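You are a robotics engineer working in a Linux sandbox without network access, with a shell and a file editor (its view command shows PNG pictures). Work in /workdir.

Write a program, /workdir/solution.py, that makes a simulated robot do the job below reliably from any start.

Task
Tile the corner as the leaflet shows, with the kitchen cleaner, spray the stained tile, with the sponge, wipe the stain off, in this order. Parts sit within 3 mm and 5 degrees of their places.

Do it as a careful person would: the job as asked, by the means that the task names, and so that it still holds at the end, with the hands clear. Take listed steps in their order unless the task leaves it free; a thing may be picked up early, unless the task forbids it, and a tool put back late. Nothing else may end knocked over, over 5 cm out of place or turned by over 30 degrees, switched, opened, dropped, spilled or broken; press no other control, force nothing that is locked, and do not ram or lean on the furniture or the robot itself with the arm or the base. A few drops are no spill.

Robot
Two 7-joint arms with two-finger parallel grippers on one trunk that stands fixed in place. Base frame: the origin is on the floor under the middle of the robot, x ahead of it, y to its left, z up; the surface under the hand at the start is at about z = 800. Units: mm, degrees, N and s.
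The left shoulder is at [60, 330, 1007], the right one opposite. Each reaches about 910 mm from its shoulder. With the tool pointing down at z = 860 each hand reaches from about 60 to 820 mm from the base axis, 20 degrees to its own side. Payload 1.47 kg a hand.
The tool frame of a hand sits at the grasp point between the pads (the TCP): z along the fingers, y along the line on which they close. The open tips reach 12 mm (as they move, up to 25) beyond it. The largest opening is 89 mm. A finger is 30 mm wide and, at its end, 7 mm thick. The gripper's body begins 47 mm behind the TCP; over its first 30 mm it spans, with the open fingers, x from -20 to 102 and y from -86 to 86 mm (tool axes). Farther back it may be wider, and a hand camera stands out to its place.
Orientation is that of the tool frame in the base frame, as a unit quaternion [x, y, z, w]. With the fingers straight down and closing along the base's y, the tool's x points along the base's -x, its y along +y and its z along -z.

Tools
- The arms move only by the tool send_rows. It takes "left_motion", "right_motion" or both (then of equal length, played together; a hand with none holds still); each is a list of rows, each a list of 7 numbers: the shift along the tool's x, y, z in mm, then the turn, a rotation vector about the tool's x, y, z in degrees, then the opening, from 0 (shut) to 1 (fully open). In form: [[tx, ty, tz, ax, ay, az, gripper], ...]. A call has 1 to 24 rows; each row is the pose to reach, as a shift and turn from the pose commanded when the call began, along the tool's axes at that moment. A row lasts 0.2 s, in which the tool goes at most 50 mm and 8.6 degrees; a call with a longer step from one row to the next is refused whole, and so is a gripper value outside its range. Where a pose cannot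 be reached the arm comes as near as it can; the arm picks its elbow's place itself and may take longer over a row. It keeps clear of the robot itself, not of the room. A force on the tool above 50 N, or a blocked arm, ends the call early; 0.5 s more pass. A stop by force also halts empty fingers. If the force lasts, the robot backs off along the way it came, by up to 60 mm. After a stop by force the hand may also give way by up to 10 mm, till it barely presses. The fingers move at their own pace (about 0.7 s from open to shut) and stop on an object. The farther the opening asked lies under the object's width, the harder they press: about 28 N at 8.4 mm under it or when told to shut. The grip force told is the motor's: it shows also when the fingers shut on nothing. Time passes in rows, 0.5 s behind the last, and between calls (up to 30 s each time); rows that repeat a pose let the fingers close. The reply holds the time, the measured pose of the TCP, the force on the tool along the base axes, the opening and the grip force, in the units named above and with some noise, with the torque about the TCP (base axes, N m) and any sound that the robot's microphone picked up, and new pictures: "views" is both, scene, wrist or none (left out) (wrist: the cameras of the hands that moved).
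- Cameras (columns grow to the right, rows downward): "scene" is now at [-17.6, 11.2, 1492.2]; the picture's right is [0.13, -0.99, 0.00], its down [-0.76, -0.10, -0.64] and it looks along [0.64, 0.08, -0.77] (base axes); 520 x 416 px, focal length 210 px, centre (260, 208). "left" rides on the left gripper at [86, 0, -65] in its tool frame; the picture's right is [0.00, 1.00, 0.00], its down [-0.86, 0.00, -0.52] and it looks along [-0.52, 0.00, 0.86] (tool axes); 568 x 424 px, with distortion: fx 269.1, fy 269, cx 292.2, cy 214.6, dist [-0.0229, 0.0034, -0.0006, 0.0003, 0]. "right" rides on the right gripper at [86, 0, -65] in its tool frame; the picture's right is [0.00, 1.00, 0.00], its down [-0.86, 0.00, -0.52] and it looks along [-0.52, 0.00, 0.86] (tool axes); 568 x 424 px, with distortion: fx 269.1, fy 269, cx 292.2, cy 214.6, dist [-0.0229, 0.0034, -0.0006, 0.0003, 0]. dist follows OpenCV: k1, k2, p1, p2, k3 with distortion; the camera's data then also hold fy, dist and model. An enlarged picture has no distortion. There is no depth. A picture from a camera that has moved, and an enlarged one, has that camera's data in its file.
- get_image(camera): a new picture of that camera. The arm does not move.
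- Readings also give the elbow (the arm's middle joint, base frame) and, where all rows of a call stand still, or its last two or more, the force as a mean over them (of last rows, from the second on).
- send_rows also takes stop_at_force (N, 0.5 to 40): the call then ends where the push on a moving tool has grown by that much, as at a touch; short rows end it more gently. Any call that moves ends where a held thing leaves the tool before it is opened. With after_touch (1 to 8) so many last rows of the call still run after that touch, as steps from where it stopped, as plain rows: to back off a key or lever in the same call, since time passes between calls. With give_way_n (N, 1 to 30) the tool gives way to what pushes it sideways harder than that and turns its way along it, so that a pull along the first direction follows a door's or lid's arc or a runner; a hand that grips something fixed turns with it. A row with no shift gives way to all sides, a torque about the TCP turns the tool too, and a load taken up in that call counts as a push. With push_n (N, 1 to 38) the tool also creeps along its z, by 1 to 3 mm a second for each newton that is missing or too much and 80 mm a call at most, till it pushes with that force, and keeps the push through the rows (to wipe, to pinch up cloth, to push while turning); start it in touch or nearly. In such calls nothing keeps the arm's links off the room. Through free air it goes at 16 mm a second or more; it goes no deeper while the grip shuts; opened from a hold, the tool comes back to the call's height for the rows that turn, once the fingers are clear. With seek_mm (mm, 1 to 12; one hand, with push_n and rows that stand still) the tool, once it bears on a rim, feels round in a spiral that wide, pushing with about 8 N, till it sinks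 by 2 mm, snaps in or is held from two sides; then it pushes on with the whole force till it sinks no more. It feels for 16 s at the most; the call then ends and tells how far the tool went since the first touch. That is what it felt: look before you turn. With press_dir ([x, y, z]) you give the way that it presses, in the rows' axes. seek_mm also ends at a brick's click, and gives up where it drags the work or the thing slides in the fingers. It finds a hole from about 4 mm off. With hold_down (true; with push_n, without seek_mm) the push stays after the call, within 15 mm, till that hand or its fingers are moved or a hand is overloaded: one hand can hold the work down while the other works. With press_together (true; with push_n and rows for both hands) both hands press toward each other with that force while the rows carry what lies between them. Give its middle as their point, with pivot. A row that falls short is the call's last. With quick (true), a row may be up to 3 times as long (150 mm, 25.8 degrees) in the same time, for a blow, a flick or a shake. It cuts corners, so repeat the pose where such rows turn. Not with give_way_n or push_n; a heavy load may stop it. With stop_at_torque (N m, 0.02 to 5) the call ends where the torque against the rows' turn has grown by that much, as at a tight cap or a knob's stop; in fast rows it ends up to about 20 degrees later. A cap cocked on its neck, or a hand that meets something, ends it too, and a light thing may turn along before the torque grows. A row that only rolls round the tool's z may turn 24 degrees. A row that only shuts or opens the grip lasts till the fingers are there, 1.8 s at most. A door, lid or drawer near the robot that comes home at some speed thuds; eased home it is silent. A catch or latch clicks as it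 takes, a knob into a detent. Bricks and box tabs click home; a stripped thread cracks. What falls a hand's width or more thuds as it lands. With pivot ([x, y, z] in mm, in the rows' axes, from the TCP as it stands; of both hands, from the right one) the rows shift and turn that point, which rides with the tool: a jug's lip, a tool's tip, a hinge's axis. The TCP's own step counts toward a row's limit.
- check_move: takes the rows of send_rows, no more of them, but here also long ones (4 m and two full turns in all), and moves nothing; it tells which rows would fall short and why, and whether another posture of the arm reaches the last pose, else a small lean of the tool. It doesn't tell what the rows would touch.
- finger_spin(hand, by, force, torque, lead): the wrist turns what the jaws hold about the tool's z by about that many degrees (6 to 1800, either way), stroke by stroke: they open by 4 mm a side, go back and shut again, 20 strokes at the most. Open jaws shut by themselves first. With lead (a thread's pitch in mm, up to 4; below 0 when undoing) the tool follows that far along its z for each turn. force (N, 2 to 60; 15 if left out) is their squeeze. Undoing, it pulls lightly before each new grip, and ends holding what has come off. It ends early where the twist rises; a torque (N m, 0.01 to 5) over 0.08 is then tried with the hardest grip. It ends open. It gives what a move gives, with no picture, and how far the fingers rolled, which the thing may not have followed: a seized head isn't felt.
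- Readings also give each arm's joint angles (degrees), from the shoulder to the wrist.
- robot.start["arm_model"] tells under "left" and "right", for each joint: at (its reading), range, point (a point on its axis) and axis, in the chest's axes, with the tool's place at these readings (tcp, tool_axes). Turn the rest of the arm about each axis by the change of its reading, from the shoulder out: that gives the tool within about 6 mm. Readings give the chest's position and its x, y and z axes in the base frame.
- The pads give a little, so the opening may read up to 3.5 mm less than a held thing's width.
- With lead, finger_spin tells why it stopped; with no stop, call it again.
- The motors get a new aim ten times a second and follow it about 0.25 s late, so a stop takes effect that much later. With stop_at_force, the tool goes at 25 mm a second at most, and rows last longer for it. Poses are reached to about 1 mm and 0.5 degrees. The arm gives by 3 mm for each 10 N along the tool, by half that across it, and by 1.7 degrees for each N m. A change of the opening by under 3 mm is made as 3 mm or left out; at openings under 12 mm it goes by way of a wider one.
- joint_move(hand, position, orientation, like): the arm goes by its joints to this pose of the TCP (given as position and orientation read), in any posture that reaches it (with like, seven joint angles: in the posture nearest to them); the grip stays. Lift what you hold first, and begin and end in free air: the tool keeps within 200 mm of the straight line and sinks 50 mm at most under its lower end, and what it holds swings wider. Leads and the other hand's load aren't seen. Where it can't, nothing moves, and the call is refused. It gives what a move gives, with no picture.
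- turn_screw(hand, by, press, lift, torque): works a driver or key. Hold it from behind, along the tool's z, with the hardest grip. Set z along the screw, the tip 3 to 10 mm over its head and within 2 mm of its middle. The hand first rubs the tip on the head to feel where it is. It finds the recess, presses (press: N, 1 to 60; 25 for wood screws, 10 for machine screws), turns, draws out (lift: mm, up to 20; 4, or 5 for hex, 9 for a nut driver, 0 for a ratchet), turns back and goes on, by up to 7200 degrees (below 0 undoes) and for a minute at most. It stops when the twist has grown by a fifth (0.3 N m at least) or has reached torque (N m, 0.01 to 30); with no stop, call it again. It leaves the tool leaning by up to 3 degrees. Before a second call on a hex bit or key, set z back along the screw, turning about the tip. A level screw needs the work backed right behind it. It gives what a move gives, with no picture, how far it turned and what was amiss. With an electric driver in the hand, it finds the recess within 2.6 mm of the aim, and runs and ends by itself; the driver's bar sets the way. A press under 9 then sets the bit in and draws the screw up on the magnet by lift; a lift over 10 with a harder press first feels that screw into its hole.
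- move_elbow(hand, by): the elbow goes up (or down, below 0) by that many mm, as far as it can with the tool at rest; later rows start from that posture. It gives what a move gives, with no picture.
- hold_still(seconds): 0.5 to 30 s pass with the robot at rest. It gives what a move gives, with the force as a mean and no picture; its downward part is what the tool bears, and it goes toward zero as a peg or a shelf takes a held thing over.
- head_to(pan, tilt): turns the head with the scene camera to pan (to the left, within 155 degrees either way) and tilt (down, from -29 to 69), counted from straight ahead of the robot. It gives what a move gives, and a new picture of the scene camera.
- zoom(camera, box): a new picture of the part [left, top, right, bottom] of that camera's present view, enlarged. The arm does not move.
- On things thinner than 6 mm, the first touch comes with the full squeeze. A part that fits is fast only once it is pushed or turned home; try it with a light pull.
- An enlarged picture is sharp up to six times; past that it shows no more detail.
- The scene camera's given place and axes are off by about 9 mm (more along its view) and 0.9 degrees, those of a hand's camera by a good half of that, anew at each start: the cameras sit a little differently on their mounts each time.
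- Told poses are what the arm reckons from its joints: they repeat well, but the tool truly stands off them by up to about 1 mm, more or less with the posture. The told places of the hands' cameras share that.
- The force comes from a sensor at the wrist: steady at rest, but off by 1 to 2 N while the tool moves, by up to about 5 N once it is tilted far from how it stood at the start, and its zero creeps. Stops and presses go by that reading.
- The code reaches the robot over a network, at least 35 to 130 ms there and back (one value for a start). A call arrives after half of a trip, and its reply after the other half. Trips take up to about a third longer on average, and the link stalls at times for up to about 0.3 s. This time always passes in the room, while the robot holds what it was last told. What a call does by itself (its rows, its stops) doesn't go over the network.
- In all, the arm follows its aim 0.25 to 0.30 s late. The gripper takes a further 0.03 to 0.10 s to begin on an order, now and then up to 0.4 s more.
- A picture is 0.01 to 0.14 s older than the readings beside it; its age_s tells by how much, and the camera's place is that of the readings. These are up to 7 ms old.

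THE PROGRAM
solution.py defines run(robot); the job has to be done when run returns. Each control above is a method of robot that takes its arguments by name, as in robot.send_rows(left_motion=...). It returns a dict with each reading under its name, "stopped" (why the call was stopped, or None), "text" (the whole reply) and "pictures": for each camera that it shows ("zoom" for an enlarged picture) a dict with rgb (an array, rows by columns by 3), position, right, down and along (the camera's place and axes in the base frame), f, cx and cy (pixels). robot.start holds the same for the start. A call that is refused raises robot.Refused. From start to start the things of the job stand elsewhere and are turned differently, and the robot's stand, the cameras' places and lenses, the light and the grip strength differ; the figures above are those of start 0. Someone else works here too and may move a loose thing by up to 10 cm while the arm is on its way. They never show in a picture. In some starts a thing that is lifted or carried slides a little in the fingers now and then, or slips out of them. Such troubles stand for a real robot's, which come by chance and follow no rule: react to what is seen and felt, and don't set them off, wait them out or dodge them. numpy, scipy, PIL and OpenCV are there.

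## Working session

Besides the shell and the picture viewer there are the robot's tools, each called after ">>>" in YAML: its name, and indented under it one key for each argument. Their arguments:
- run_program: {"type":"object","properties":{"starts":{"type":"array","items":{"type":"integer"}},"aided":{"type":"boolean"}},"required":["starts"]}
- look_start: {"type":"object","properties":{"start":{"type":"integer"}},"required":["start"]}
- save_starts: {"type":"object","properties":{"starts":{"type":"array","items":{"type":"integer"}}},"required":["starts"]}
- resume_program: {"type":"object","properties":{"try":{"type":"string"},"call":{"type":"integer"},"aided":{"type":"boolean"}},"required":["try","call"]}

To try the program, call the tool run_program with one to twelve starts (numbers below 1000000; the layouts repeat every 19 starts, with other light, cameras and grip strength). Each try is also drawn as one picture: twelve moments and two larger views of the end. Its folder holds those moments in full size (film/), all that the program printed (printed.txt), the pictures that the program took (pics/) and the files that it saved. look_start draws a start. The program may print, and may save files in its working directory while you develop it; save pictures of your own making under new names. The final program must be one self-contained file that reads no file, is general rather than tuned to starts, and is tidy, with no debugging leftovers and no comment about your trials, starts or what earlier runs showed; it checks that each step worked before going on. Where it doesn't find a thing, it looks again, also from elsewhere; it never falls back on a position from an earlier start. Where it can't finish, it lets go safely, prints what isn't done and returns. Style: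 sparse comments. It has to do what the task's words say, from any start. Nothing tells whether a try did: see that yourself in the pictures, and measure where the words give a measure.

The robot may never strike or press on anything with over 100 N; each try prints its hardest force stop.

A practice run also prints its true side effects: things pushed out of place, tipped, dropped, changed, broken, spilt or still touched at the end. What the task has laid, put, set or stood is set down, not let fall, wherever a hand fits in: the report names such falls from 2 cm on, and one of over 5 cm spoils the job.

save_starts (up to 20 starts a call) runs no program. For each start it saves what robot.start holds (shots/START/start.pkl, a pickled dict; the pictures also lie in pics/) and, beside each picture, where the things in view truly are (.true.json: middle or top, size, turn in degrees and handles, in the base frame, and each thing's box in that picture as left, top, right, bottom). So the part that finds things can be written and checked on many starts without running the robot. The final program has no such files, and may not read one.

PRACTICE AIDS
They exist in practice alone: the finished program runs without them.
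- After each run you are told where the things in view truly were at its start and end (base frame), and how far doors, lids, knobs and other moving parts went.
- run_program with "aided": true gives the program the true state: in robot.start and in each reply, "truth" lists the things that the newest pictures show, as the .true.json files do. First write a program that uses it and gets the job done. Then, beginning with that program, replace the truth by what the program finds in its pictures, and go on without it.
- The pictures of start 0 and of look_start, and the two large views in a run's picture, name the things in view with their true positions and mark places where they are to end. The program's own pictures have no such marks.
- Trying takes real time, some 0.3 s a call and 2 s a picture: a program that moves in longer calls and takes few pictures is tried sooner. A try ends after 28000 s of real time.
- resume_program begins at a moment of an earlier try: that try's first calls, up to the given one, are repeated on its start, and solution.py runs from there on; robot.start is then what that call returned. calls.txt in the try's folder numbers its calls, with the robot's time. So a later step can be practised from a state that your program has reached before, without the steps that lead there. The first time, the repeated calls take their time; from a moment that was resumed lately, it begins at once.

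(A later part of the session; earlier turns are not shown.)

View /workdir/v/b.png

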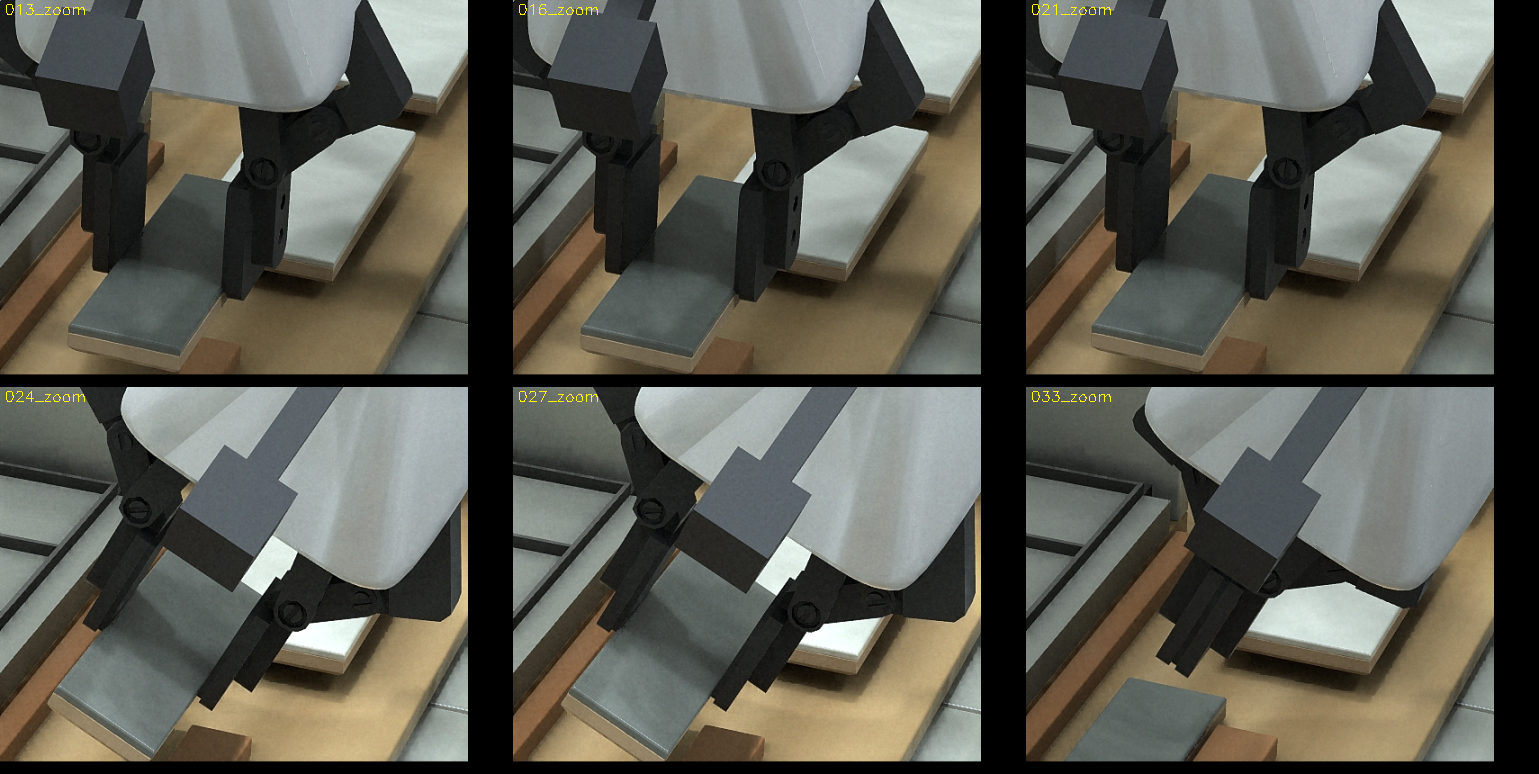

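```bash
cd /workdir; ls; cat lib1.py; echo ------; cat ex.py; echo -----; cat dv.py; cat mont.py
```

```text
c10.npy
dv.py
ex.py
geo.py
geo2.py
kin.py
lib0.py
lib1.py
mont.py
pics
runs
shots
solution.py
start0
t.py
v
import numpy as np, cv2, pickle
from scipy.spatial.transform import Rotation as Rot
np.set_printoptions(precision=1,suppress=True,linewidth=160)
DOWN = np.diag([-1.0, 1.0, -1.0])
X,Y,Z=np.eye(3)
def V(*a): return np.array(a,float)
def rot(axis, deg):
    a=np.array(axis,float); return Rot.from_rotvec(a/np.linalg.norm(a)*np.radians(deg)).as_matrix()
def side(head,pitch):
    return rot(Z,head)@rot(Y,pitch)@np.array([[0,0,1],[0,-1,0],[1,0,0.]])
CAM_P = np.array([86.,0,-65])
CAM_R = np.array([[0,1,0],[-0.857,0,-0.515],[-0.515,0,0.857]]).T
def cam_pose(eye, target, downhint):
    z=np.array(target,float)-eye; z/=np.linalg.norm(z)
    y=np.array(downhint,float); y-=z*(y@z); y/=np.linalg.norm(y)
    R=Rot.from_matrix(np.column_stack([np.cross(y,z),y,z])@CAM_R.T).as_matrix()
    return np.array(eye)-R@CAM_P, R
def tip(w): return np.sqrt(55**2-(35.465-(88.9-w)/2)**2)-30.2
def axrot(a,t):
    K=np.array([[0,-a[2],a[1]],[a[2],0,-a[0]],[-a[1],a[0],0]])
    return np.eye(3)+np.sin(t)*K+(1-np.cos(t))*K@K
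class Kin:
    def __init__(s,start,side):
        m=start['arm_model'][side]; C=np.array(start['chest axes']).T; o=np.array(start['chest position'])
        s.q0=np.array(m['at']); s.lim=np.array(m['range']); s.pt=np.array(m['point'])@C.T+o
        s.ax=np.array(m['axis'])@C.T; s.ax/=np.linalg.norm(s.ax,axis=1)[:,None]
        s.tcp=C@m['tcp']+o; s.R=Rot.from_matrix(C@np.array(m['tool_axes']).T).as_matrix()
    def fk(s,q):
        R=np.eye(3); t=np.zeros(3); P=[];A=[]
        for p,a,d in zip(s.pt,s.ax,np.radians(q-s.q0)):
            P.append(R@p+t); A.append(R@a); M=axrot(a,d); t=t+R@(p-M@p); R=R@M
        return R@s.tcp+t,R@s.R,np.array(P),np.array(A)
    def ik(s,p,R,q,it=60):
        q=np.array(q,float)
        for _ in range(it):
            t,Q,P,A=s.fk(q)
            e=np.r_[p-t,200*Rot.from_matrix(R@Q.T).as_rotvec()]
            if np.linalg.norm(e)<.3: return q
            J=np.hstack([np.cross(A,t-P),200*A]).T
            d=np.degrees(J.T@np.linalg.solve(J@J.T+100*np.eye(6),e))
            q=np.clip(q+d*min(1,20/abs(d).max()),s.lim[:,0]+4,s.lim[:,1]-4)
        return None
class Arm:
    def __init__(s, robot, side):
        s.r=robot; s.side=side; s.take(robot.start); s.g=s.w
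        s.k=Kin(robot.start,side) if 'arm_model' in robot.start else None
    def take(s, rep):
        s.rep=rep
        s.p=np.array(rep[s.side+'_position']); s.R=Rot.from_quat(rep[s.side+'_orientation']).as_matrix()
        s.w=rep[s.side+'_width']; s.f=np.array(rep[s.side+'_ft_force']); s.q=np.array(rep[s.side+'_joint angles']); s.m=np.array(rep[s.side+'_moment'])
        return rep
    def rows(s, way, step=40, astep=7):
        rows=[]; p,R=s.p,s.R
        for q,Q,g in way:
            q=np.array(q,float)
            rv=Rot.from_matrix(R.T@Q).as_rotvec()
            n=max(1,int(np.ceil(max(np.linalg.norm(q-p)/step,np.degrees(np.linalg.norm(rv))/astep))))
            for i in range(1,n+1):
                rows.append((p+(q-p)*i/n, R@Rot.from_rotvec(rv*i/n).as_matrix(), g))
            p,R=q,Q
        return rows
    def rel(s, rows):
        return [[*map(float,s.R.T@(p-s.p)),*map(float,Rot.from_matrix(s.R.T@R).as_rotvec(degrees=True)),float(np.clip(g/89,0,1))] for p,R,g in rows]
    def path(s, way, step=40, astep=7, views='none', **kw):
        rows=s.rows(way,step,astep)
        while rows:
            part,rows=rows[:24],rows[24:]
            rep=s.r.send_rows(**{s.side+'_motion':s.rel(part)},views=views if not rows else 'none',**kw)
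            s.take(rep); s.g=part[-1][2]
            if rep['stopped']:
                if 'as much as was asked' not in rep['stopped']: print('STOP',s.side,rep['stopped'])
                break
        return rep
    def go(s,p,R=None,g=None,**kw):
        return s.path([(p,s.R if R is None else R,s.g if g is None else g)],**kw)
    def settle(s,p,R,tol=.4,n=3):
        for i in range(n):
            s.go(p,R)
            if np.linalg.norm(s.p-p)<tol: break
    def grip(s,g):
        s.g=g; return s.take(s.r.send_rows(**{s.side+'_motion':[[0,0,0,0,0,0,float(np.clip(g/89,0,1))]]},views='none'))
    def touch(s,d,f=3,step=1.5):
        d=np.array(d,float); rep=s.go(s.p+d,step=max(step,np.linalg.norm(d)/23.9),stop_at_force=f); return bool(rep['stopped'])
    def jump(s,p,R,seed):
        q=s.k.ik(p,R,seed); 
        return s.take(s.r.joint_move(hand=s.side,position=list(map(float,p)),orientation=list(map(float,Rot.from_matrix(R).as_quat())),like=list(map(float,q))))
    def say(s,t=''): print(t,s.side,s.p,'w',s.w,'f',s.f,'m',s.m.round(2).tolist(),'q',s.q.round().astype(int).tolist(),s.rep['clock'])
def truth(rep,name):
    return [t for t in rep['truth'] if t['name']==name]
def extra(rep):
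    return [l for l in rep['text'].split('\n') if not l.startswith(('left','right','chest','clock','head'))]
------
def pick(A,c,th,w,e=4,off=0):
    Q=rot(Z,th)@DOWN; p=V(c[0],c[1],829-e+tip(w))
    A.go([*A.p[:2],1000]); A.go([*p[:2],1000],Q,w+6); A.settle(p+Z*15+X*off,Q); A.settle(p+X*off,Q); A.say('pick')
    A.grip(0); A.say('grip'); print(A.rep[A.side+'_finger_force']); A.go(A.p+Z*40,step=15); A.say('lift')
    return p,Q
def run(robot):
    R=Arm(robot,'right'); L=Arm(robot,'left')
    L.go([330,330,1250],DOWN)
    p,Q=pick(R,(258,8),-90,35.7)
    S=robot.start['pictures']['scene']
    def zoom(t): 
        d=R.p+R.R[:,2]*10-S['position']; u=S['f']*d@S['right']/(d@S['along'])+S['cx']; v=S['f']*d@S['down']/(d@S['along'])+S['cy']
        rep=robot.zoom(camera='scene',box=[int(u-43),int(v-35),int(u+43),int(v+35)]); print(t,[(t['centre'],t['tilt'],t['foot_top_z']) for t in truth(rep,'grey floor tile') if abs(t['centre'][1]-8)<50],R.p,R.w)
    zoom('lift')
    R.take(robot.hold_still(seconds=10)); zoom('10s')
    P=R.p.copy()
    for i in range(2):
        R.go(P+Z*100); R.go(P)
    zoom('shake')
    Q2=rot(Y,-26)@Q
    R.go(P,Q2,astep=3); zoom('tilt')
    R.take(robot.hold_still(seconds=10)); zoom('10s')
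    for i in range(2):
        R.go(P+Z*100); R.go(P)
    zoom('shake')
-----
import json,cv2,numpy as np
def load(f):
    d=json.load(open(f[:-4]+'.json'))
    for k in ('position','right','down','along'): d[k]=np.array(d[k])
    d['rgb']=cv2.imread(f)[...,::-1].copy()
    return d
def proj(p,X):
    X=np.asarray(X,float)-p['position']
    z=X@p['along']; x=X@p['right']/z; y=X@p['down']/z
    if 'dist' in p:
        k1,k2,p1,p2,k3=p['dist']; r=x*x+y*y; k=1+r*(k1+r*(k2+r*k3))
        x,y=x*k+2*p1*x*y+p2*(r+2*x*x), y*k+p1*(r+2*y*y)+2*p2*x*y
    return np.stack([p['f']*x+p['cx'],p.get('fy',p['f'])*y+p['cy']],-1)
def ray(p,uv):
    uv=np.asarray(uv,float).reshape(-1,2)
    K=np.array([[p['f'],0,p['cx']],[0,p.get('fy',p['f']),p['cy']],[0,0,1]])
    n=cv2.undistortPoints(uv[:,None],K,np.array(p.get('dist',[0]*5),float))[:,0]
    d=n[:,:1]*p['right']+n[:,1:]*p['down']+p['along']
    return d/np.linalg.norm(d,axis=1)[:,None]
def hit(p,uv,val,ax=2):
    d=ray(p,uv); return p['position']+d*((val-p['position'][ax])/d[:,ax])[:,None]
def tri(obs):
    A=np.zeros((3,3));b=np.zeros(3)
    for p,uv in obs:
        d=ray(p,uv)[0]; M=np.eye(3)-np.outer(d,d); A+=M; b+=M@p['position']
    X=np.linalg.solve(A,b)
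    return X,[np.round(proj(p,X)-uv,1) for p,uv in obs]
import sys,cv2,numpy as np,glob
# usage: mont.py out cols scale flip files...
out,cols,sc,flip=sys.argv[1],int(sys.argv[2]),float(sys.argv[3]),int(sys.argv[4])
ims=[]
for f in sys.argv[5:]:
    im=cv2.imread(f)
    if flip and 'scene' not in f and 'film' not in f: im=im[::-1,::-1].copy()
    g=min(2.0,max(1,200/np.percentile(im,97)))
    im=np.clip(im*g,0,255).astype('uint8')
    c=np.zeros((430,570,3),'uint8'); s=min(570/im.shape[1],430/im.shape[0],1)
    if s<1: im=cv2.resize(im,None,fx=s,fy=s,interpolation=cv2.INTER_AREA)
    c[:im.shape[0],:im.shape[1]]=im[:430,:570]
    c=cv2.resize(c,None,fx=sc,fy=sc,interpolation=cv2.INTER_CUBIC if sc>1 else cv2.INTER_AREA)
    cv2.putText(c,f.split('/')[-1][:-4],(4,14),0,0.5,(0,255,255),1)
    ims.append(c)
while len(ims)%cols: ims.append(ims[0]*0)
cv2.imwrite(out,np.vstack([np.hstack(ims[i:i+cols]) for i in range(0,len(ims),cols)]))
```

```bash
cd /workdir; cat shots/10/pics/000_right.true.json | head -c 6000; ls runs; ls runs/011*; cat geo2.py
```

```text
{"time_s": 0.0, "things": [{"name": "white floor tile", "centre": [285.0, 285.0, 824.0], "size": [113.0, 55.0, 10.0], "yaw": 0.0, "tilt": 0, "foot_top_z": [819.0, 829.0]}, {"name": "white floor tile", "centre": [258.0, 155.0, 824.0], "size": [113.0, 55.0, 10.0], "yaw": -90.0, "tilt": 0, "foot_top_z": [819.0, 829.0], "box": [583, 72, 589, 85]}, {"name": "white floor tile", "centre": [258.0, -139.0, 824.0], "size": [113.0, 55.0, 10.0], "yaw": -90.0, "tilt": 0, "foot_top_z": [819.0, 829.0], "box": [376, 34, 473, 83]}, {"name": "white floor tile", "centre": [258.0, -286.0, 824.0], "size": [113.0, 55.0, 10.0], "yaw": -90.0, "tilt": 0, "foot_top_z": [819.0, 829.0], "box": [269, 34, 359, 82]}, {"name": "grey floor tile", "centre":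 [432.0, 265.0, 824.0], "size": [113.0, 36.0, 10.0], "yaw": 0.0, "tilt": 0, "foot_top_z": [819.0, 829.0]}, {"name": "grey floor tile", "centre": [432.0, 335.0, 824.0], "size": [113.0, 36.0, 10.0], "yaw": 0.0, "tilt": 0, "foot_top_z": [819.0, 829.0]}, {"name": "grey floor tile", "centre": [258.0, 8.0, 824.0], "size": [113.0, 36.0, 10.0], "yaw": -90.0, "tilt": 0, "foot_top_z": [819.0, 829.0], "box": [483, 44, 581, 77]}, {"name": "skirting tile", "centre": [479.0, -286.0, 863.0], "size": [113.0, 9.0, 105.0], "yaw": -90.0, "tilt": 0, "foot_top_z": [811.0, 916.0], "box": [272, 208, 350, 237]}, {"name": "stained tile", "centre": [335.0, -286.0, 863.0], "size": [113.0, 9.0, 105.0], "yaw": -90.0, "tilt": 0, "foot_top_z": [811.0, 916.0], "box": [267, 114, 363, 139]}, {"name": "skirting tile", "centre": [383.0, -286.0, 863.0], "size": [113.0, 9.0, 105.0], "yaw": -90.0, "tilt": 0, "foot_top_z": [811.0, 916.0], "box": [268, 145, 358, 176]}, {"name": "skirting tile", "centre": [431.0, -286.0, 863.0], "size": [113.0, 9.0, 105.0], "yaw": -90.0, "tilt": 0, "foot_top_z": [811.0, 916.0], "box": [270, 175, 353, 209]}, {"name": "kitchen cleaner", "centre": [841.0, -432.0, 935.0], "size": [111.0, 58.0, 270.0], "yaw": 151.0, "tilt": 0, "foot_top_z": [800.0, 1070.0], "box": [216, 312, 260, 437]}, {"name": "sponge", "centre": [655.0, -316.0, 816.0], "corners": [[695.0, -280.0, 803.0], [637.0, -265.0, 803.0], [614.0, -351.0, 817.0], [672.0, -367.0, 803.0]], "top_z": 832.0, "box": [266, 256, 316, 295]}, {"name": "corner panel", "centre": [406.0, 10.0, 873.0], "size": [383.0, 151.0, 125.0], "yaw": -90.0, "tilt": 0, "foot_top_z": [811.0, 936.0], "box": [366, 114, 590, 245]}, {"name": "tiling board", "centre": [355.0, -10.0, 816.0], "size": [760.0, 300.0, 33.0], "yaw": -90.0, "tilt": 0, "foot_top_z":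 [800.0, 833.0], "box": [231, 11, 590, 213]}, {"name": "blue nozzle", "centre": [728.0, 23.0, 1068.0], "handles": [[728.0, 24.0, 1068.0]], "moves": "turns", "axis": [-0.12, -0.99, 0.0], "pivot": [727.0, 19.0, 1068.0], "now": 0.0, "shut_open": [0.0, 90.0]}]}002_start1
003_start10
004_start10
005_start10
006_start10
007_start13
008_start10
009_start10
010_start10
011_start10
calls.txt
film
film.png
pics
printed.txt
solution.py
from geo import *
P=[load(f) for f in sorted(glob.glob('runs/005_start10/pics/*.png'))[3:]]
for p in P: p['g']=gaussian_filter(p['rgb'].astype(float).mean(2),.7)
c=np.load('c10.npy'); g=np.array([400.2,15.7,116,2,4,835,469.4,-169,12,936])
du=np.zeros(2)
def f2(p,c,du):
    q=fix(p,c); q['cx']+=du[0]; q['cy']+=du[1]; return q
for use in ('all','zoom'):
  Q=P if use=='all' else [p for p in P if 'dist' not in p]
  for mm in (2,1.5,1.2):
    M=[measure(f2(p,c,du),boxes(g),mm) for p in Q]
    def res(v):
        B=boxes(v[8:])
        return np.concatenate([((proj(f2(p,v[:6],v[6:8]),pts(B,S)[0])-u)*n).sum(1)/sc for p,(S,u,n,sc) in zip(Q,M) if len(S)]+[(v[6:8]-du)*(100 if use=='zoom' else 0)])
    s=least_squares(res,np.r_[c,du,g],loss='soft_l1',f_scale=.3); c=s.x[:6]; du=s.x[6:8]; g=s.x[8:]
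    print(mm,c,du,dict(zip(names,g.round(2).tolist())),len(s.fun),np.median(abs(s.fun)))
ims=[]
for k in (1,4,22,7):
    p=f2(P[k],c,du); S,u,n,sc=measure(p,boxes(g),1.5); im=cv2.resize(p['rgb'][...,::-1],None,fx=1.5,fy=1.5)[:630,:850].copy(); im=np.clip(im*1.5,0,255).astype('uint8')
    for a in proj(p,pts(boxes(g),S)[0]): cv2.circle(im,tuple(((a+.5)*1.5-.5).round().astype(int)),1,(0,0,255),-1)
    for a in u: cv2.circle(im,tuple(((a+.5)*1.5-.5).round().astype(int)),0,(0,255,0),-1)
    ims.append(im)
cv2.imwrite('v/a.png',np.vstack([np.hstack(ims[:2]),np.hstack(ims[2:])]))
```

View /workdir/runs/009_start10/film.png

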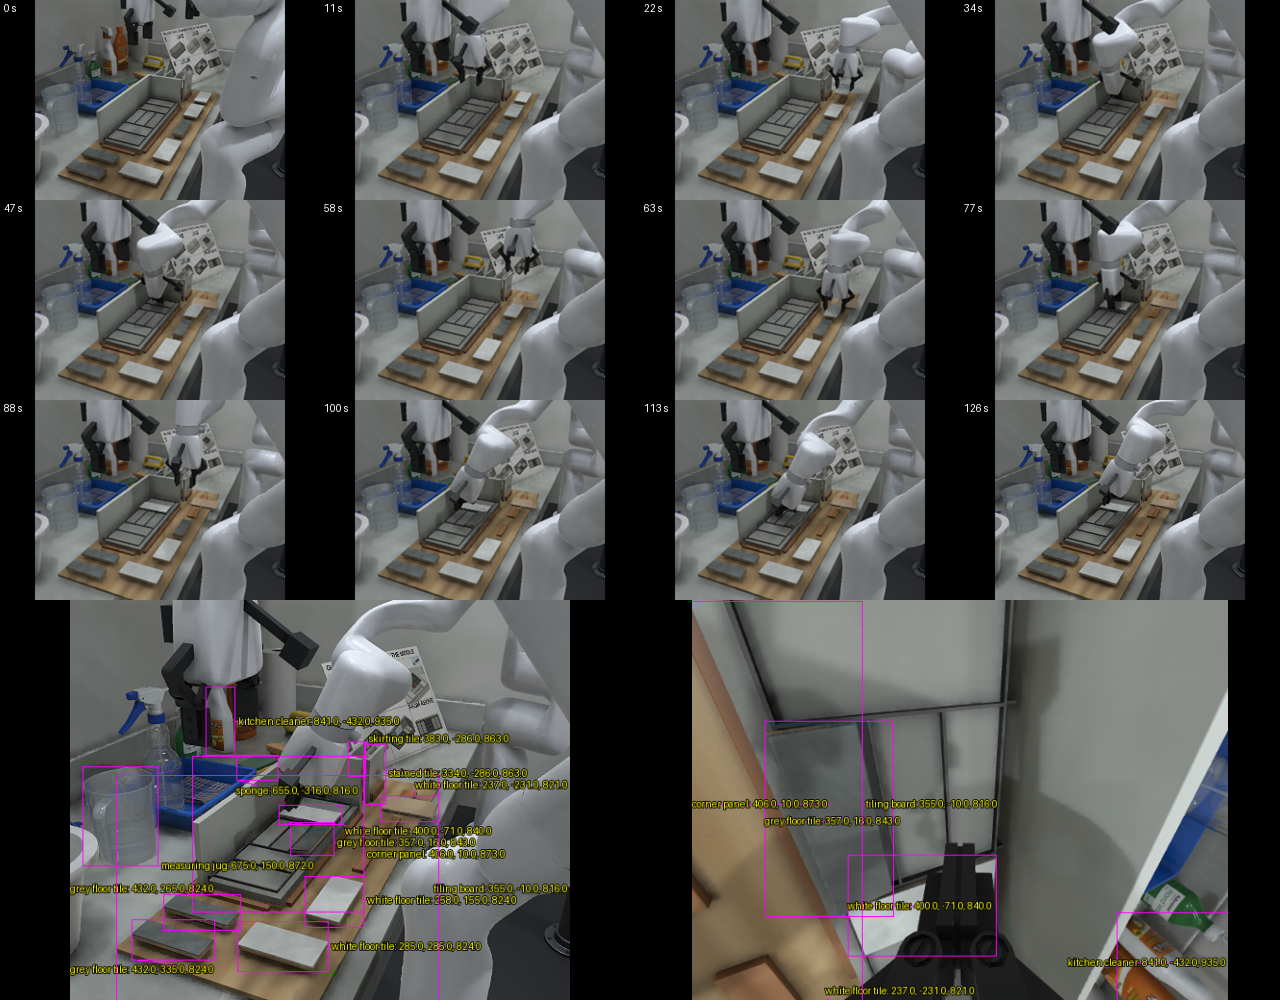

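```bash
cd /workdir; cat runs/009_start10/solution.py | sed -n '/^def extra/,$p'; cat runs/009_start10/printed.txt; cat geo.py; ls runs/005_start10/pics | head -80
```

```text
def extra(rep):
    return [l for l in rep['text'].split('\n') if not l.startswith(('left','right','chest','clock','head'))]
SEED={'right':[60,-10,-20,110,0,80,-140],'left':[40,-10,0,110,0,80,-140]}
def tr(robot,cam,name,near):
    rep=robot.get_image(camera=cam)
    ts=truth(rep,name)
    if ts:
        t=min(ts,key=lambda t:np.linalg.norm(np.array(t['centre'])-near)); print('   TRUTH',t['centre'],t['yaw'],t['tilt'],t['foot_top_z'])
def pick(A,c,th,w,e=4,off=0):
    Q=rot(Z,th)@DOWN; p=V(c[0],c[1],829-e+tip(w))
    A.go([*A.p[:2],1010]); A.go([*p[:2],1010],Q,w+6); A.settle(p+Z*15+X*off,Q); A.settle(p+X*off,Q); A.say('pick')
    A.grip(0); A.say('grip'); A.go(A.p+Z*40,step=15); A.say('lift')
    return V(0,0,tip(w)-e+5)
def lay(A,h,c,u,v,w,th,phi,psi=3):
    Q0=rot(Z,th)@DOWN
    def pose(K,phi,psi):
        M=rot(np.cross(Z,u),psi)@rot(np.cross(Z,v),phi)
        cen=K-M@(u*56.5+v*w/2-Z*5)
        return cen-M@Q0@h, M@Q0
    def corner(phi,psi):
        return A.p+A.R@(h+Q0.T@(u*56.5+v*w/2-Z*5))
    K=c+u*(57-2.5)+v*(w/2+.5-2-5*np.tan(np.radians(phi)))+Z*2.2
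    p,Q=pose(K,phi,psi)
    A.go([*A.p[:2],1000]); A.go(p+Z*120+v*15,Q); A.go(p+Z*15,Q); A.settle(p+Z*6,Q); A.go(p,Q,step=1.5,stop_at_force=3); A.say('in'); print('   K',corner(phi,psi)-c)
    print(A.touch(u*6,2.5,.6)); K=corner(phi,psi); print('   K u',K-c, A.f)
    p,Q=pose(K+u*.2,phi,0); rep=A.go(p,Q,step=.5,astep=.5,stop_at_force=3); print('   unpitch',rep['stopped'],corner(phi,0)-c,A.f)
    print(A.touch(v*6,3,.6)); print('   K v',corner(phi,0)-c,A.f)
    print(A.touch(-Z*5,3,.6)); print('   K z',corner(phi,0)-c,A.f)
    A.r.get_image(camera=A.side)
    A.grip(w+4); A.say('open')
    A.go(A.p-A.R[:,2]*30)
def drag(A,c,v,th,name):
    Q=rot(np.cross(Z,v),25)@rot(Z,th)@DOWN
    t=c+Z*13+v*3
    A.go(t-Q[:,2]*(tip(0)+25),Q,0); A.go(t+Z*8-Q[:,2]*tip(0)); A.touch(-Z*12,3); A.say('top')
    for f in (1,2):
        A.go(A.p-Z*f); A.say('press'); A.go(A.p+v*3,step=.5); A.say('drag'); tr(A.r,A.side,name,c)
    A.go(A.p-A.R[:,2]*60)
def run(robot):
    R=Arm(robot,'right'); L=Arm(robot,'left')
    L.go([330,330,1150],DOWN)
    x0,y0=400.2,15.7
    Q=rot(Z,-90)@DOWN
    R.go([380,y0,1000],Q,55); R.go([380,y0,868],Q); R.touch(X*40); R.say('wall 55'); R.go([380,y0,1000],Q)
    h=pick(R,(258,-286),-90,55,off=-1.5); c=V(x0,y0-145,835)
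    lay(R,h,c,X,Y,55,0,25); tr(robot,'right','white floor tile',c)
    drag(R,c,Y,0,'white floor tile')
    h=pick(R,(258,-139),-90,55); c=V(x0,y0-87,835)
    lay(R,h,c,X,Y,55,0,6); tr(robot,'right','white floor tile',c)
    h=pick(R,(258,8),-90,35.7); c=V(x0+38.67,y0,835)
    lay(R,h,c,Y,-X,35.7,-90,26); tr(robot,'right','grey floor tile',c)
    drag(R,c,-X,-90,'grey floor tile')
wall 55 right [393.6  16.5 868.5] w 54.7 f [-0.6 -0.4  0.3] m [0.02, -0.05, -0.03] q [58, 9, -13, 123, 3, 47, -46] 9.4
pick right [ 257.  -286.1  845.9] w 60.8 f [-0.2 -0.2 -0.1] m [0.03, 0.0, 0.0] q [37, -57, -32, 176, -30, 60, -56] 19.5
grip right [ 257.3 -286.1  846.4] w 54.7 f [ 0.1 -0.1  0.2] m [0.04, 0.0, 0.0] q [37, -57, -32, 176, -30, 60, -56] 21.0
lift right [ 256.7 -285.6  886.3] w 54.7 f [-0.2 -0.3 -1.8] m [0.05, -0.02, 0.0] q [39, -62, -28, 171, -26, 70, -55] 22.3
STOP right stopped in row 9 (right hand): the held thing left the tool; the commanded pose is now the measured one
in right [ 400.5 -119.1  877.4] w 0.0 f [ 0.2 -0.1 -0.2] m [0.0, 0.02, 0.0] q [72, 9, -32, 123, -13, 68, -134] 31.2
   K [54.6 23.7  2.7]
False
   K u [60.6 23.8  2.8] [ 0.1 -0.2 -0.4]
   unpitch None [60.3 24.3  2.5] [-0.1  0.   0. ]
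False
   K v [61.  30.2  2. ] [-0.2 -0.2 -0.2]
False
   K z [60.7 29.9 -2.3] [-0.1 -0.2 -0.1]
open right [ 404.3 -112.6  869. ] w 58.9 f [-0.5 -0.2  0.8] m [0.01, 0.0, 0.02] q [72, 9, -31, 124, -16, 65, -131] 42.2
   TRUTH [258.0, -139.0, 824.0] -90.0 0 [819.0, 829.0]
top right [ 399.8 -116.1  865.7] w 0.0 f [-0.1  0.  -0.2] m [-0.01, -0.03, 0.01] q [71, 9, -30, 125, -16, 65, -130] 47.2
press right [ 399.8 -116.   864.7] w 0.0 f [ 0.   0.2 -0.1] m [-0.03, -0.01, 0.01] q [71, 9, -30, 125, -16, 65, -130] 48.0
drag right [ 399.5 -112.8  865. ] w 0.0 f [-0.1 -0.1 -0.2] m [0.0, -0.02, 0.01] q [71, 9, -30, 125, -16, 65, -130] 49.8
   TRUTH [258.0, -139.0, 824.0] -90.0 0 [819.0, 829.0]
press right [ 399.4 -112.8  862.8] w 0.0 f [-0.1 -0.1  0.1] m [0.02, -0.02, 0.02] q [71, 9, -30, 125, -16, 64, -130] 50.6
drag right [ 399.7 -110.4  863.2] w 0.0 f [ 0.1 -0.2 -0.2] m [0.02, 0.0, 0.01] q [71, 10, -30, 125, -15, 65, -130] 52.4
   TRUTH [258.0, -139.0, 824.0] -90.0 0 [819.0, 829.0]
pick right [ 258.1 -138.8  846.4] w 61.2 f [-0.1  0.   0.3] m [0.0, -0.01, 0.01] q [62, -30, -20, 165, -14, 44, -36] 63.5
grip right [ 258.1 -138.8  846.5] w 54.7 f [0.2 0.1 0.3] m [0.0, 0.05, 0.01] q [62, -30, -20, 165, -14, 44, -35] 65.0
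lift right [ 257.6 -139.1  886.7] w 54.7 f [ 0.  -0.1 -1.4] m [0.01, 0.0, 0.0] q [62, -36, -18, 161, -13, 54, -35] 66.2
in right [400.1 -70.7 870.7] w 54.7 f [ 0.3 -0.1 -1.2] m [0.02, 0.03, 0.01] q [79, 5, -41, 128, 0, 54, -142] 74.9
   K [54.6 25.   2.3]
True
   K u [56.6 25.5  2.4] [-0.6 -0.1 -1.8]
   unpitch stopped in row 7 (right hand): the force on the tool changed by as much as was asked; the commanded pose now lies on the row's line, as far along as the tool got [56.8 25.2  2.4] [-0.2  0.2 -1.3]
True
   K v [57.1 27.8  2.9] [-1.5 -0.9  1.3]
True
   K z [56.9 27.9  2.7] [-0.4 -0.4 -0.3]
open right [400.5 -67.8 867.9] w 58.5 f [0.  0.  0.1] m [0.01, 0.0, 0.0] q [79, 4, -40, 130, -2, 50, -139] 83.1
   TRUTH [400.0, -71.0, 840.0] 0.0 0 [835.0, 845.0]
pick right [258.1   7.8 850. ] w 41.4 f [ 0.1 -0.1  0.1] m [0.02, 0.01, 0.0] q [75, -4, -15, 143, -2, 41, -29] 94.0
grip right [258.    8.2 850. ] w 35.7 f [-0.2  0.5  0.5] m [0.04, 0.02, 0.01] q [75, -4, -15, 143, -2, 41, -29] 95.0
lift right [258.1   8.2 889.8] w 35.7 f [ 0.1  0.  -1.1] m [0.01, 0.02, 0.0] q [74, -9, -14, 140, -3, 48, -28] 96.2
STOP right stopped in row 4 (right hand): the held thing left the tool; the commanded pose is now the measured one
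in right [427.1  15.5 874.8] w 0.0 f [0.3 0.  0.3] m [-0.01, 0.05, 0.03] q [65, 6, -16, 131, -38, 32, -11] 103.8
   K [-14.7  54.5   2.2]
False
   K u [-14.   61.3   2.1] [ 0.1 -0.2  0.2]
   unpitch None [-14.5  60.9   2.2] [0.2 0.  0.3]
False
   K v [-20.8  60.3   1.9] [ 0.2 -0.1  0.1]
False
   K z [-20.7  60.4  -3.8] [-0.2 -0.1  0.4]
open right [421.7  20.4 867.7] w 39.9 f [ 0.  -0.4  2.1] m [0.05, 0.06, 0.06] q [64, 6, -16, 133, -38, 29, -10] 114.5
   TRUTH [357.0, 16.0, 843.0] -90.0 10 [835.0, 851.0]
top right [426.   15.9 865.7] w 0.0 f [ 0.  -0.3  0.2] m [0.02, 0.01, 0.05] q [63, 7, -16, 133, -37, 28, -11] 119.7
press right [425.9  16.1 864.7] w 0.0 f [ 0.2 -0.3  0.3] m [0.02, 0.04, 0.05] q [63, 7, -16, 133, -37, 28, -11] 120.5
drag right [422.5  16.1 865. ] w 0.0 f [ 0.2 -0.1  0.3] m [0.0, 0.03, 0.03] q [63, 6, -16, 133, -38, 28, -10] 122.3
   TRUTH [357.0, 16.0, 843.0] -90.0 10 [835.0, 851.0]
press right [422.5  15.9 862.1] w 0.0 f [ 0.1 -0.4  0.3] m [0.03, 0.03, 0.05] q [63, 7, -16, 133, -38, 28, -10] 123.1
drag right [420.3  16.3 862.3] w 0.0 f [ 0.1 -0.2  0.2] m [0.02, 0.03, 0.04] q [63, 7, -16, 134, -38, 28, -10] 124.9
   TRUTH [357.0, 16.0, 843.0] -90.0 10 [835.0, 851.0]
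from dv import *
import glob,sys
from scipy.spatial.transform import Rotation as Rot
from scipy.optimize import least_squares
from scipy.ndimage import map_coordinates, gaussian_filter
np.set_printoptions(precision=2,suppress=True,linewidth=150)
def fix(p,c):
    R=np.column_stack([p['right'],p['down'],p['along']]); R2=R@Rot.from_rotvec(np.radians(c[3:6])).as_matrix()
    q=dict(p); q['position']=p['position']+R@c[:3]; q['right'],q['down'],q['along']=R2.T
    return q
names='x0 y0 P t h zf wx wy wt wz'.split()
g0=np.array([406.,15.5,116,2,5,831,469.5,-169.5,12,936])
def boxes(g):
    x0,y0,P,t,h,zf,wx,wy,wt,wz=g; B=[]
    for k in (-1.5,-1,-.5,.5,1,1.5): B.append([x0-P/2,x0+P/2,y0+k*P-t/2,y0+k*P+t/2,zf,zf+h])
    for k in (-.5,.5): B.append([x0+k*P-t/2,x0+k*P+t/2,y0-1.5*P,y0+1.5*P,zf,zf+h])
    for k in (-1/6,1/6): B.append([x0+k*P-t/2,x0+k*P+t/2,y0-.5*P,y0+.5*P,zf,zf+h])
    B.append([wx,wx+wt,wy-wt,201.5,816,wz]); B.append([330.5,wx,wy-wt,wy,816,wz])
    return np.array(B)
def samples(B,eye):
    S=[]
    for i,b in enumerate(B):
        ax=0 if b[1]-b[0]<b[3]-b[2] else 1
        for side in (0,1):
            if i==0 and side==0 or i==7 and side==1: continue
            vis=(eye[ax]-b[2*ax+side])*(2*side-1)>0
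            n=int((b[3-2*ax]-b[2-2*ax])/5)
            for t in np.linspace(.04,.96,n): S.append((i,ax,side,0 if vis and i<10 else 1,t))
    return np.array(S)
def pts(B,S):
    i,ax,side,top=S[:,:4].T.astype(int); t=S[:,4]; X=np.zeros((len(S),3)); r=np.arange(len(S))
    X[r,ax]=B[i,2*ax+side]; X[r,1-ax]=B[i,2-2*ax]*(1-t)+B[i,3-2*ax]*t; X[:,2]=B[i,4+top]
    D=np.zeros_like(X); D[r,1-ax]=1; N=np.zeros_like(X); N[r,ax]=2*side-1
    return X,D,N
def hidden(B,X,eye):
    d=eye-X; o=X+d/np.linalg.norm(d,axis=1)[:,None]*0.3
    lo=(B[None,:,0::2]-o[:,None])/d[:,None]; hi=(B[None,:,1::2]-o[:,None])/d[:,None]
    a=np.minimum(lo,hi).max(2); b=np.maximum(lo,hi).min(2)
    return ((a<b)&(b>0)&(a<1))
def measure(p,B,mm):
    S=samples(B,p['position']); X,D,N=pts(B,S)
    H=hidden(B,X+N*.2,p['position']).any(1)|hidden(B,X+N*.2+D*3,p['position']).any(1)|hidden(B,X+N*.2-D*3,p['position']).any(1)
    u=proj(p,X); d=proj(p,X+D)-u; sc=p['f']/((X-p['position'])@p['along']); d/=np.linalg.norm(d,axis=1)[:,None]; n=d[:,::-1]*[1,-1]
    n*=np.sign(((proj(p,X+N)-u)*n).sum(1))[:,None]
    h,w=p['rgb'].shape[:2]; ok=~H&(u>8).all(1)&(u<[w-8,h-8]).all(1)&(sc>0)
    if 'dist' in p: ok&=(u[:,1]<260)
    S,u,n,d,sc=S[ok],u[ok],n[ok],d[ok],sc[ok]
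    if not len(S): return S,u,n,sc
    ts=np.linspace(-1,1,41); off=ts[None]*np.maximum(mm*sc,2)[:,None]
    def val(o): return np.mean([map_coordinates(p['g'],(u[:,None]+o[...,None]*n[:,None]+k*d[:,None]).transpose(2,0,1)[::-1],order=1,mode='nearest') for k in (-2,0,2)],0)
    G=(val(off+.7)-val(off-.7))*np.where(S[:,0]<10,1,-1)[:,None]
    k=G.argmax(1).clip(1,39); r=np.arange(len(S)); a,b,c=G[r,k-1],G[r,k],G[r,k+1]
    o=off[r,k]+np.clip(.5*(a-c)/(a-2*b+c-1e-6),-1,1)*(off[:,1]-off[:,0])
    ok=(b>6)&(b>=a)&(b>=c)
    return S[ok],(u+o[:,None]*n)[ok],n[ok],sc[ok]
if __name__=='__main__':
    P=[load(f) for f in sorted(glob.glob('runs/005_start10/pics/*.png'))[3:]]
    for p in P: p['g']=gaussian_filter(p['rgb'].astype(float).mean(2),.7)
    c=np.zeros(6); g=g0.copy()
    for mm,free in ((9,2),(7,2),(5,2),(3,6),(2,10),(1.5,10),(1.2,10)):
        M=[measure(fix(p,c),boxes(g),mm) for p in P]
        def res(v):
            gg=g.copy(); gg[:free]=v[6:]; B=boxes(gg)
            return np.concatenate([((proj(fix(p,v[:6]),pts(B,S)[0])-u)*n).sum(1)/sc for p,(S,u,n,sc) in zip(P,M) if len(S)])
        s=least_squares(res,np.r_[c,g[:free]],loss='soft_l1',f_scale=.4); c=s.x[:6]; g[:free]=s.x[6:]
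        print(mm,c,dict(zip(names,g.round(2).tolist())),len(s.fun),np.median(abs(s.fun)))
    # per-picture shifts
    M=[measure(fix(p,c),boxes(g),2) for p in P]
    for p,(S,u,n,sc) in zip(P,M):
        if len(S)<30: continue
        s=least_squares(lambda v:((proj(fix(p,c),pts(boxes(g),S)[0]+v)-u)*n).sum(1)/sc,np.zeros(3),loss='soft_l1',f_scale=.3)
        print(p['position'],round(p['f']),s.x,len(S),np.median(abs(s.fun)).round(2))
    np.save('c10.npy',c)
000_left.json
000_left.png
000_right.json
000_right.png
000_scene.json
000_scene.png
003_right.json
003_right.png
004_zoom.json
004_zoom.png
005_zoom.json
005_zoom.png
008_right.json
008_right.png
009_zoom.json
009_zoom.png
010_zoom.json
010_zoom.png
012_right.json
012_right.png
013_zoom.json
013_zoom.png
014_zoom.json
014_zoom.png
016_right.json
016_right.png
017_zoom.json
017_zoom.png
018_zoom.json
018_zoom.png
021_right.json
021_right.png
022_zoom.json
022_zoom.png
026_right.json
026_right.png
027_zoom.json
027_zoom.png
028_zoom.json
028_zoom.png
030_right.json
030_right.png
031_zoom.json
031_zoom.png
034_right.json
034_right.png
035_zoom.json
035_zoom.png
037_right.json
037_right.png
038_zoom.json
038_zoom.png
```

```bash
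cd /workdir; python mont.py v/a.png 3 1 0 runs/005_start10/pics/003_right.png runs/005_start10/pics/004_zoom.png runs/005_start10/pics/005_zoom.png runs/005_start10/pics/008_right.png runs/005_start10/pics/009_zoom.png runs/005_start10/pics/010_zoom.png runs/005_start10/pics/021_right.png runs/005_start10/pics/022_zoom.png runs/005_start10/pics/026_right.png; ls runs/011_start10/pics; cat runs/011_start10/printed.txt; cat runs/010_start10/printed.txt
```

```text
000_left.json
000_left.png
000_right.json
000_right.png
000_scene.json
000_scene.png
013_zoom.json
013_zoom.png
016_zoom.json
016_zoom.png
021_zoom.json
021_zoom.png
024_zoom.json
024_zoom.png
027_zoom.json
027_zoom.png
033_zoom.json
033_zoom.png
pick right [257.6   7.1 848.7] w 42.2 f [ 0.1 -0.1  0.1] m [0.01, 0.02, 0.01] q [62, -4, -3, 143, 0, 41, -30] 11.2
grip right [257.9   8.1 849.3] w 35.7 f [0.8 0.3 0.8] m [-0.03, 0.01, 0.02] q [62, -4, -3, 143, 0, 41, -30] 12.7
27.9
lift right [257.7   7.5 889.6] w 35.7 f [ 0.  -0.2 -0.9] m [0.02, 0.0, 0.0] q [62, -9, -2, 140, 0, 49, -30] 13.8
lift [([258.0, 7.0, 865.0], 0, [859.0, 870.0])] [257.7   7.5 889.6] 35.7
10s [([258.0, 7.0, 864.0], 0, [859.0, 869.0])] [257.8   7.7 889.1] 35.7
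shake [([258.0, 8.0, 864.0], 0, [859.0, 870.0])] [258.4   8.  890. ] 35.7
tilt [([268.0, 7.0, 866.0], 26, [854.0, 878.0])] [257.5   7.3 888.4] 35.7
10s [([268.0, 7.0, 866.0], 26, [854.0, 878.0])] [257.2   7.5 888.4] 35.7
STOP right stopped in row 3 (right hand): the held thing left the tool; the commanded pose is now the measured one
shake [([289.0, 9.0, 816.0], 0, [811.0, 821.0])] [258.    7.9 888.6] 0.0
pick right [258.   8. 849.] w 42.2 f [-0.1  0.   0. ] m [0.0, -0.03, 0.0] q [70, -4, -10, 143, -1, 41, -29] 11.9
grip right [258.    8.1 849. ] w 35.7 f [-0.2  0.1  0.1] m [0.0, 0.0, 0.01] q [70, -4, -10, 143, -1, 41, -30] 12.9
28.1
lift right [257.4   8.4 888.7] w 35.7 f [ 0.  -0.2 -1.1] m [0.03, 0.01, 0.0] q [69, -9, -10, 140, -2, 49, -29] 14.1
Traceback (most recent call last):
  File "solution.py", line 105, in run
    L.jump(e,QL,[-30,-40,0,150,60,60,-100]); L.say()
    ~~~~~~^^^^^^^^^^^^^^^^^^^^^^^^^^^^^^^^^
  File "solution.py", line 86, in jump
    return s.take(s.r.joint_move(hand=s.side,position=list(map(float,p)),orientation=list(map(float,Rot.from_matrix(R).as_quat())),like=list(map(float,q))))
                  ~~~~~~~~~~~~~~^^^^^^^^^^^^^^^^^^^^^^^^^^^^^^^^^^^^^^^^^^^^^^^^^^^^^^^^^^^^^^^^^^^^^^^^^^^^^^^^^^^^^^^^^^^^^^^^^^^^^^^^^^^^^^^^^^^^^^^^^^^
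Refused: it found no way there; nothing moved
```

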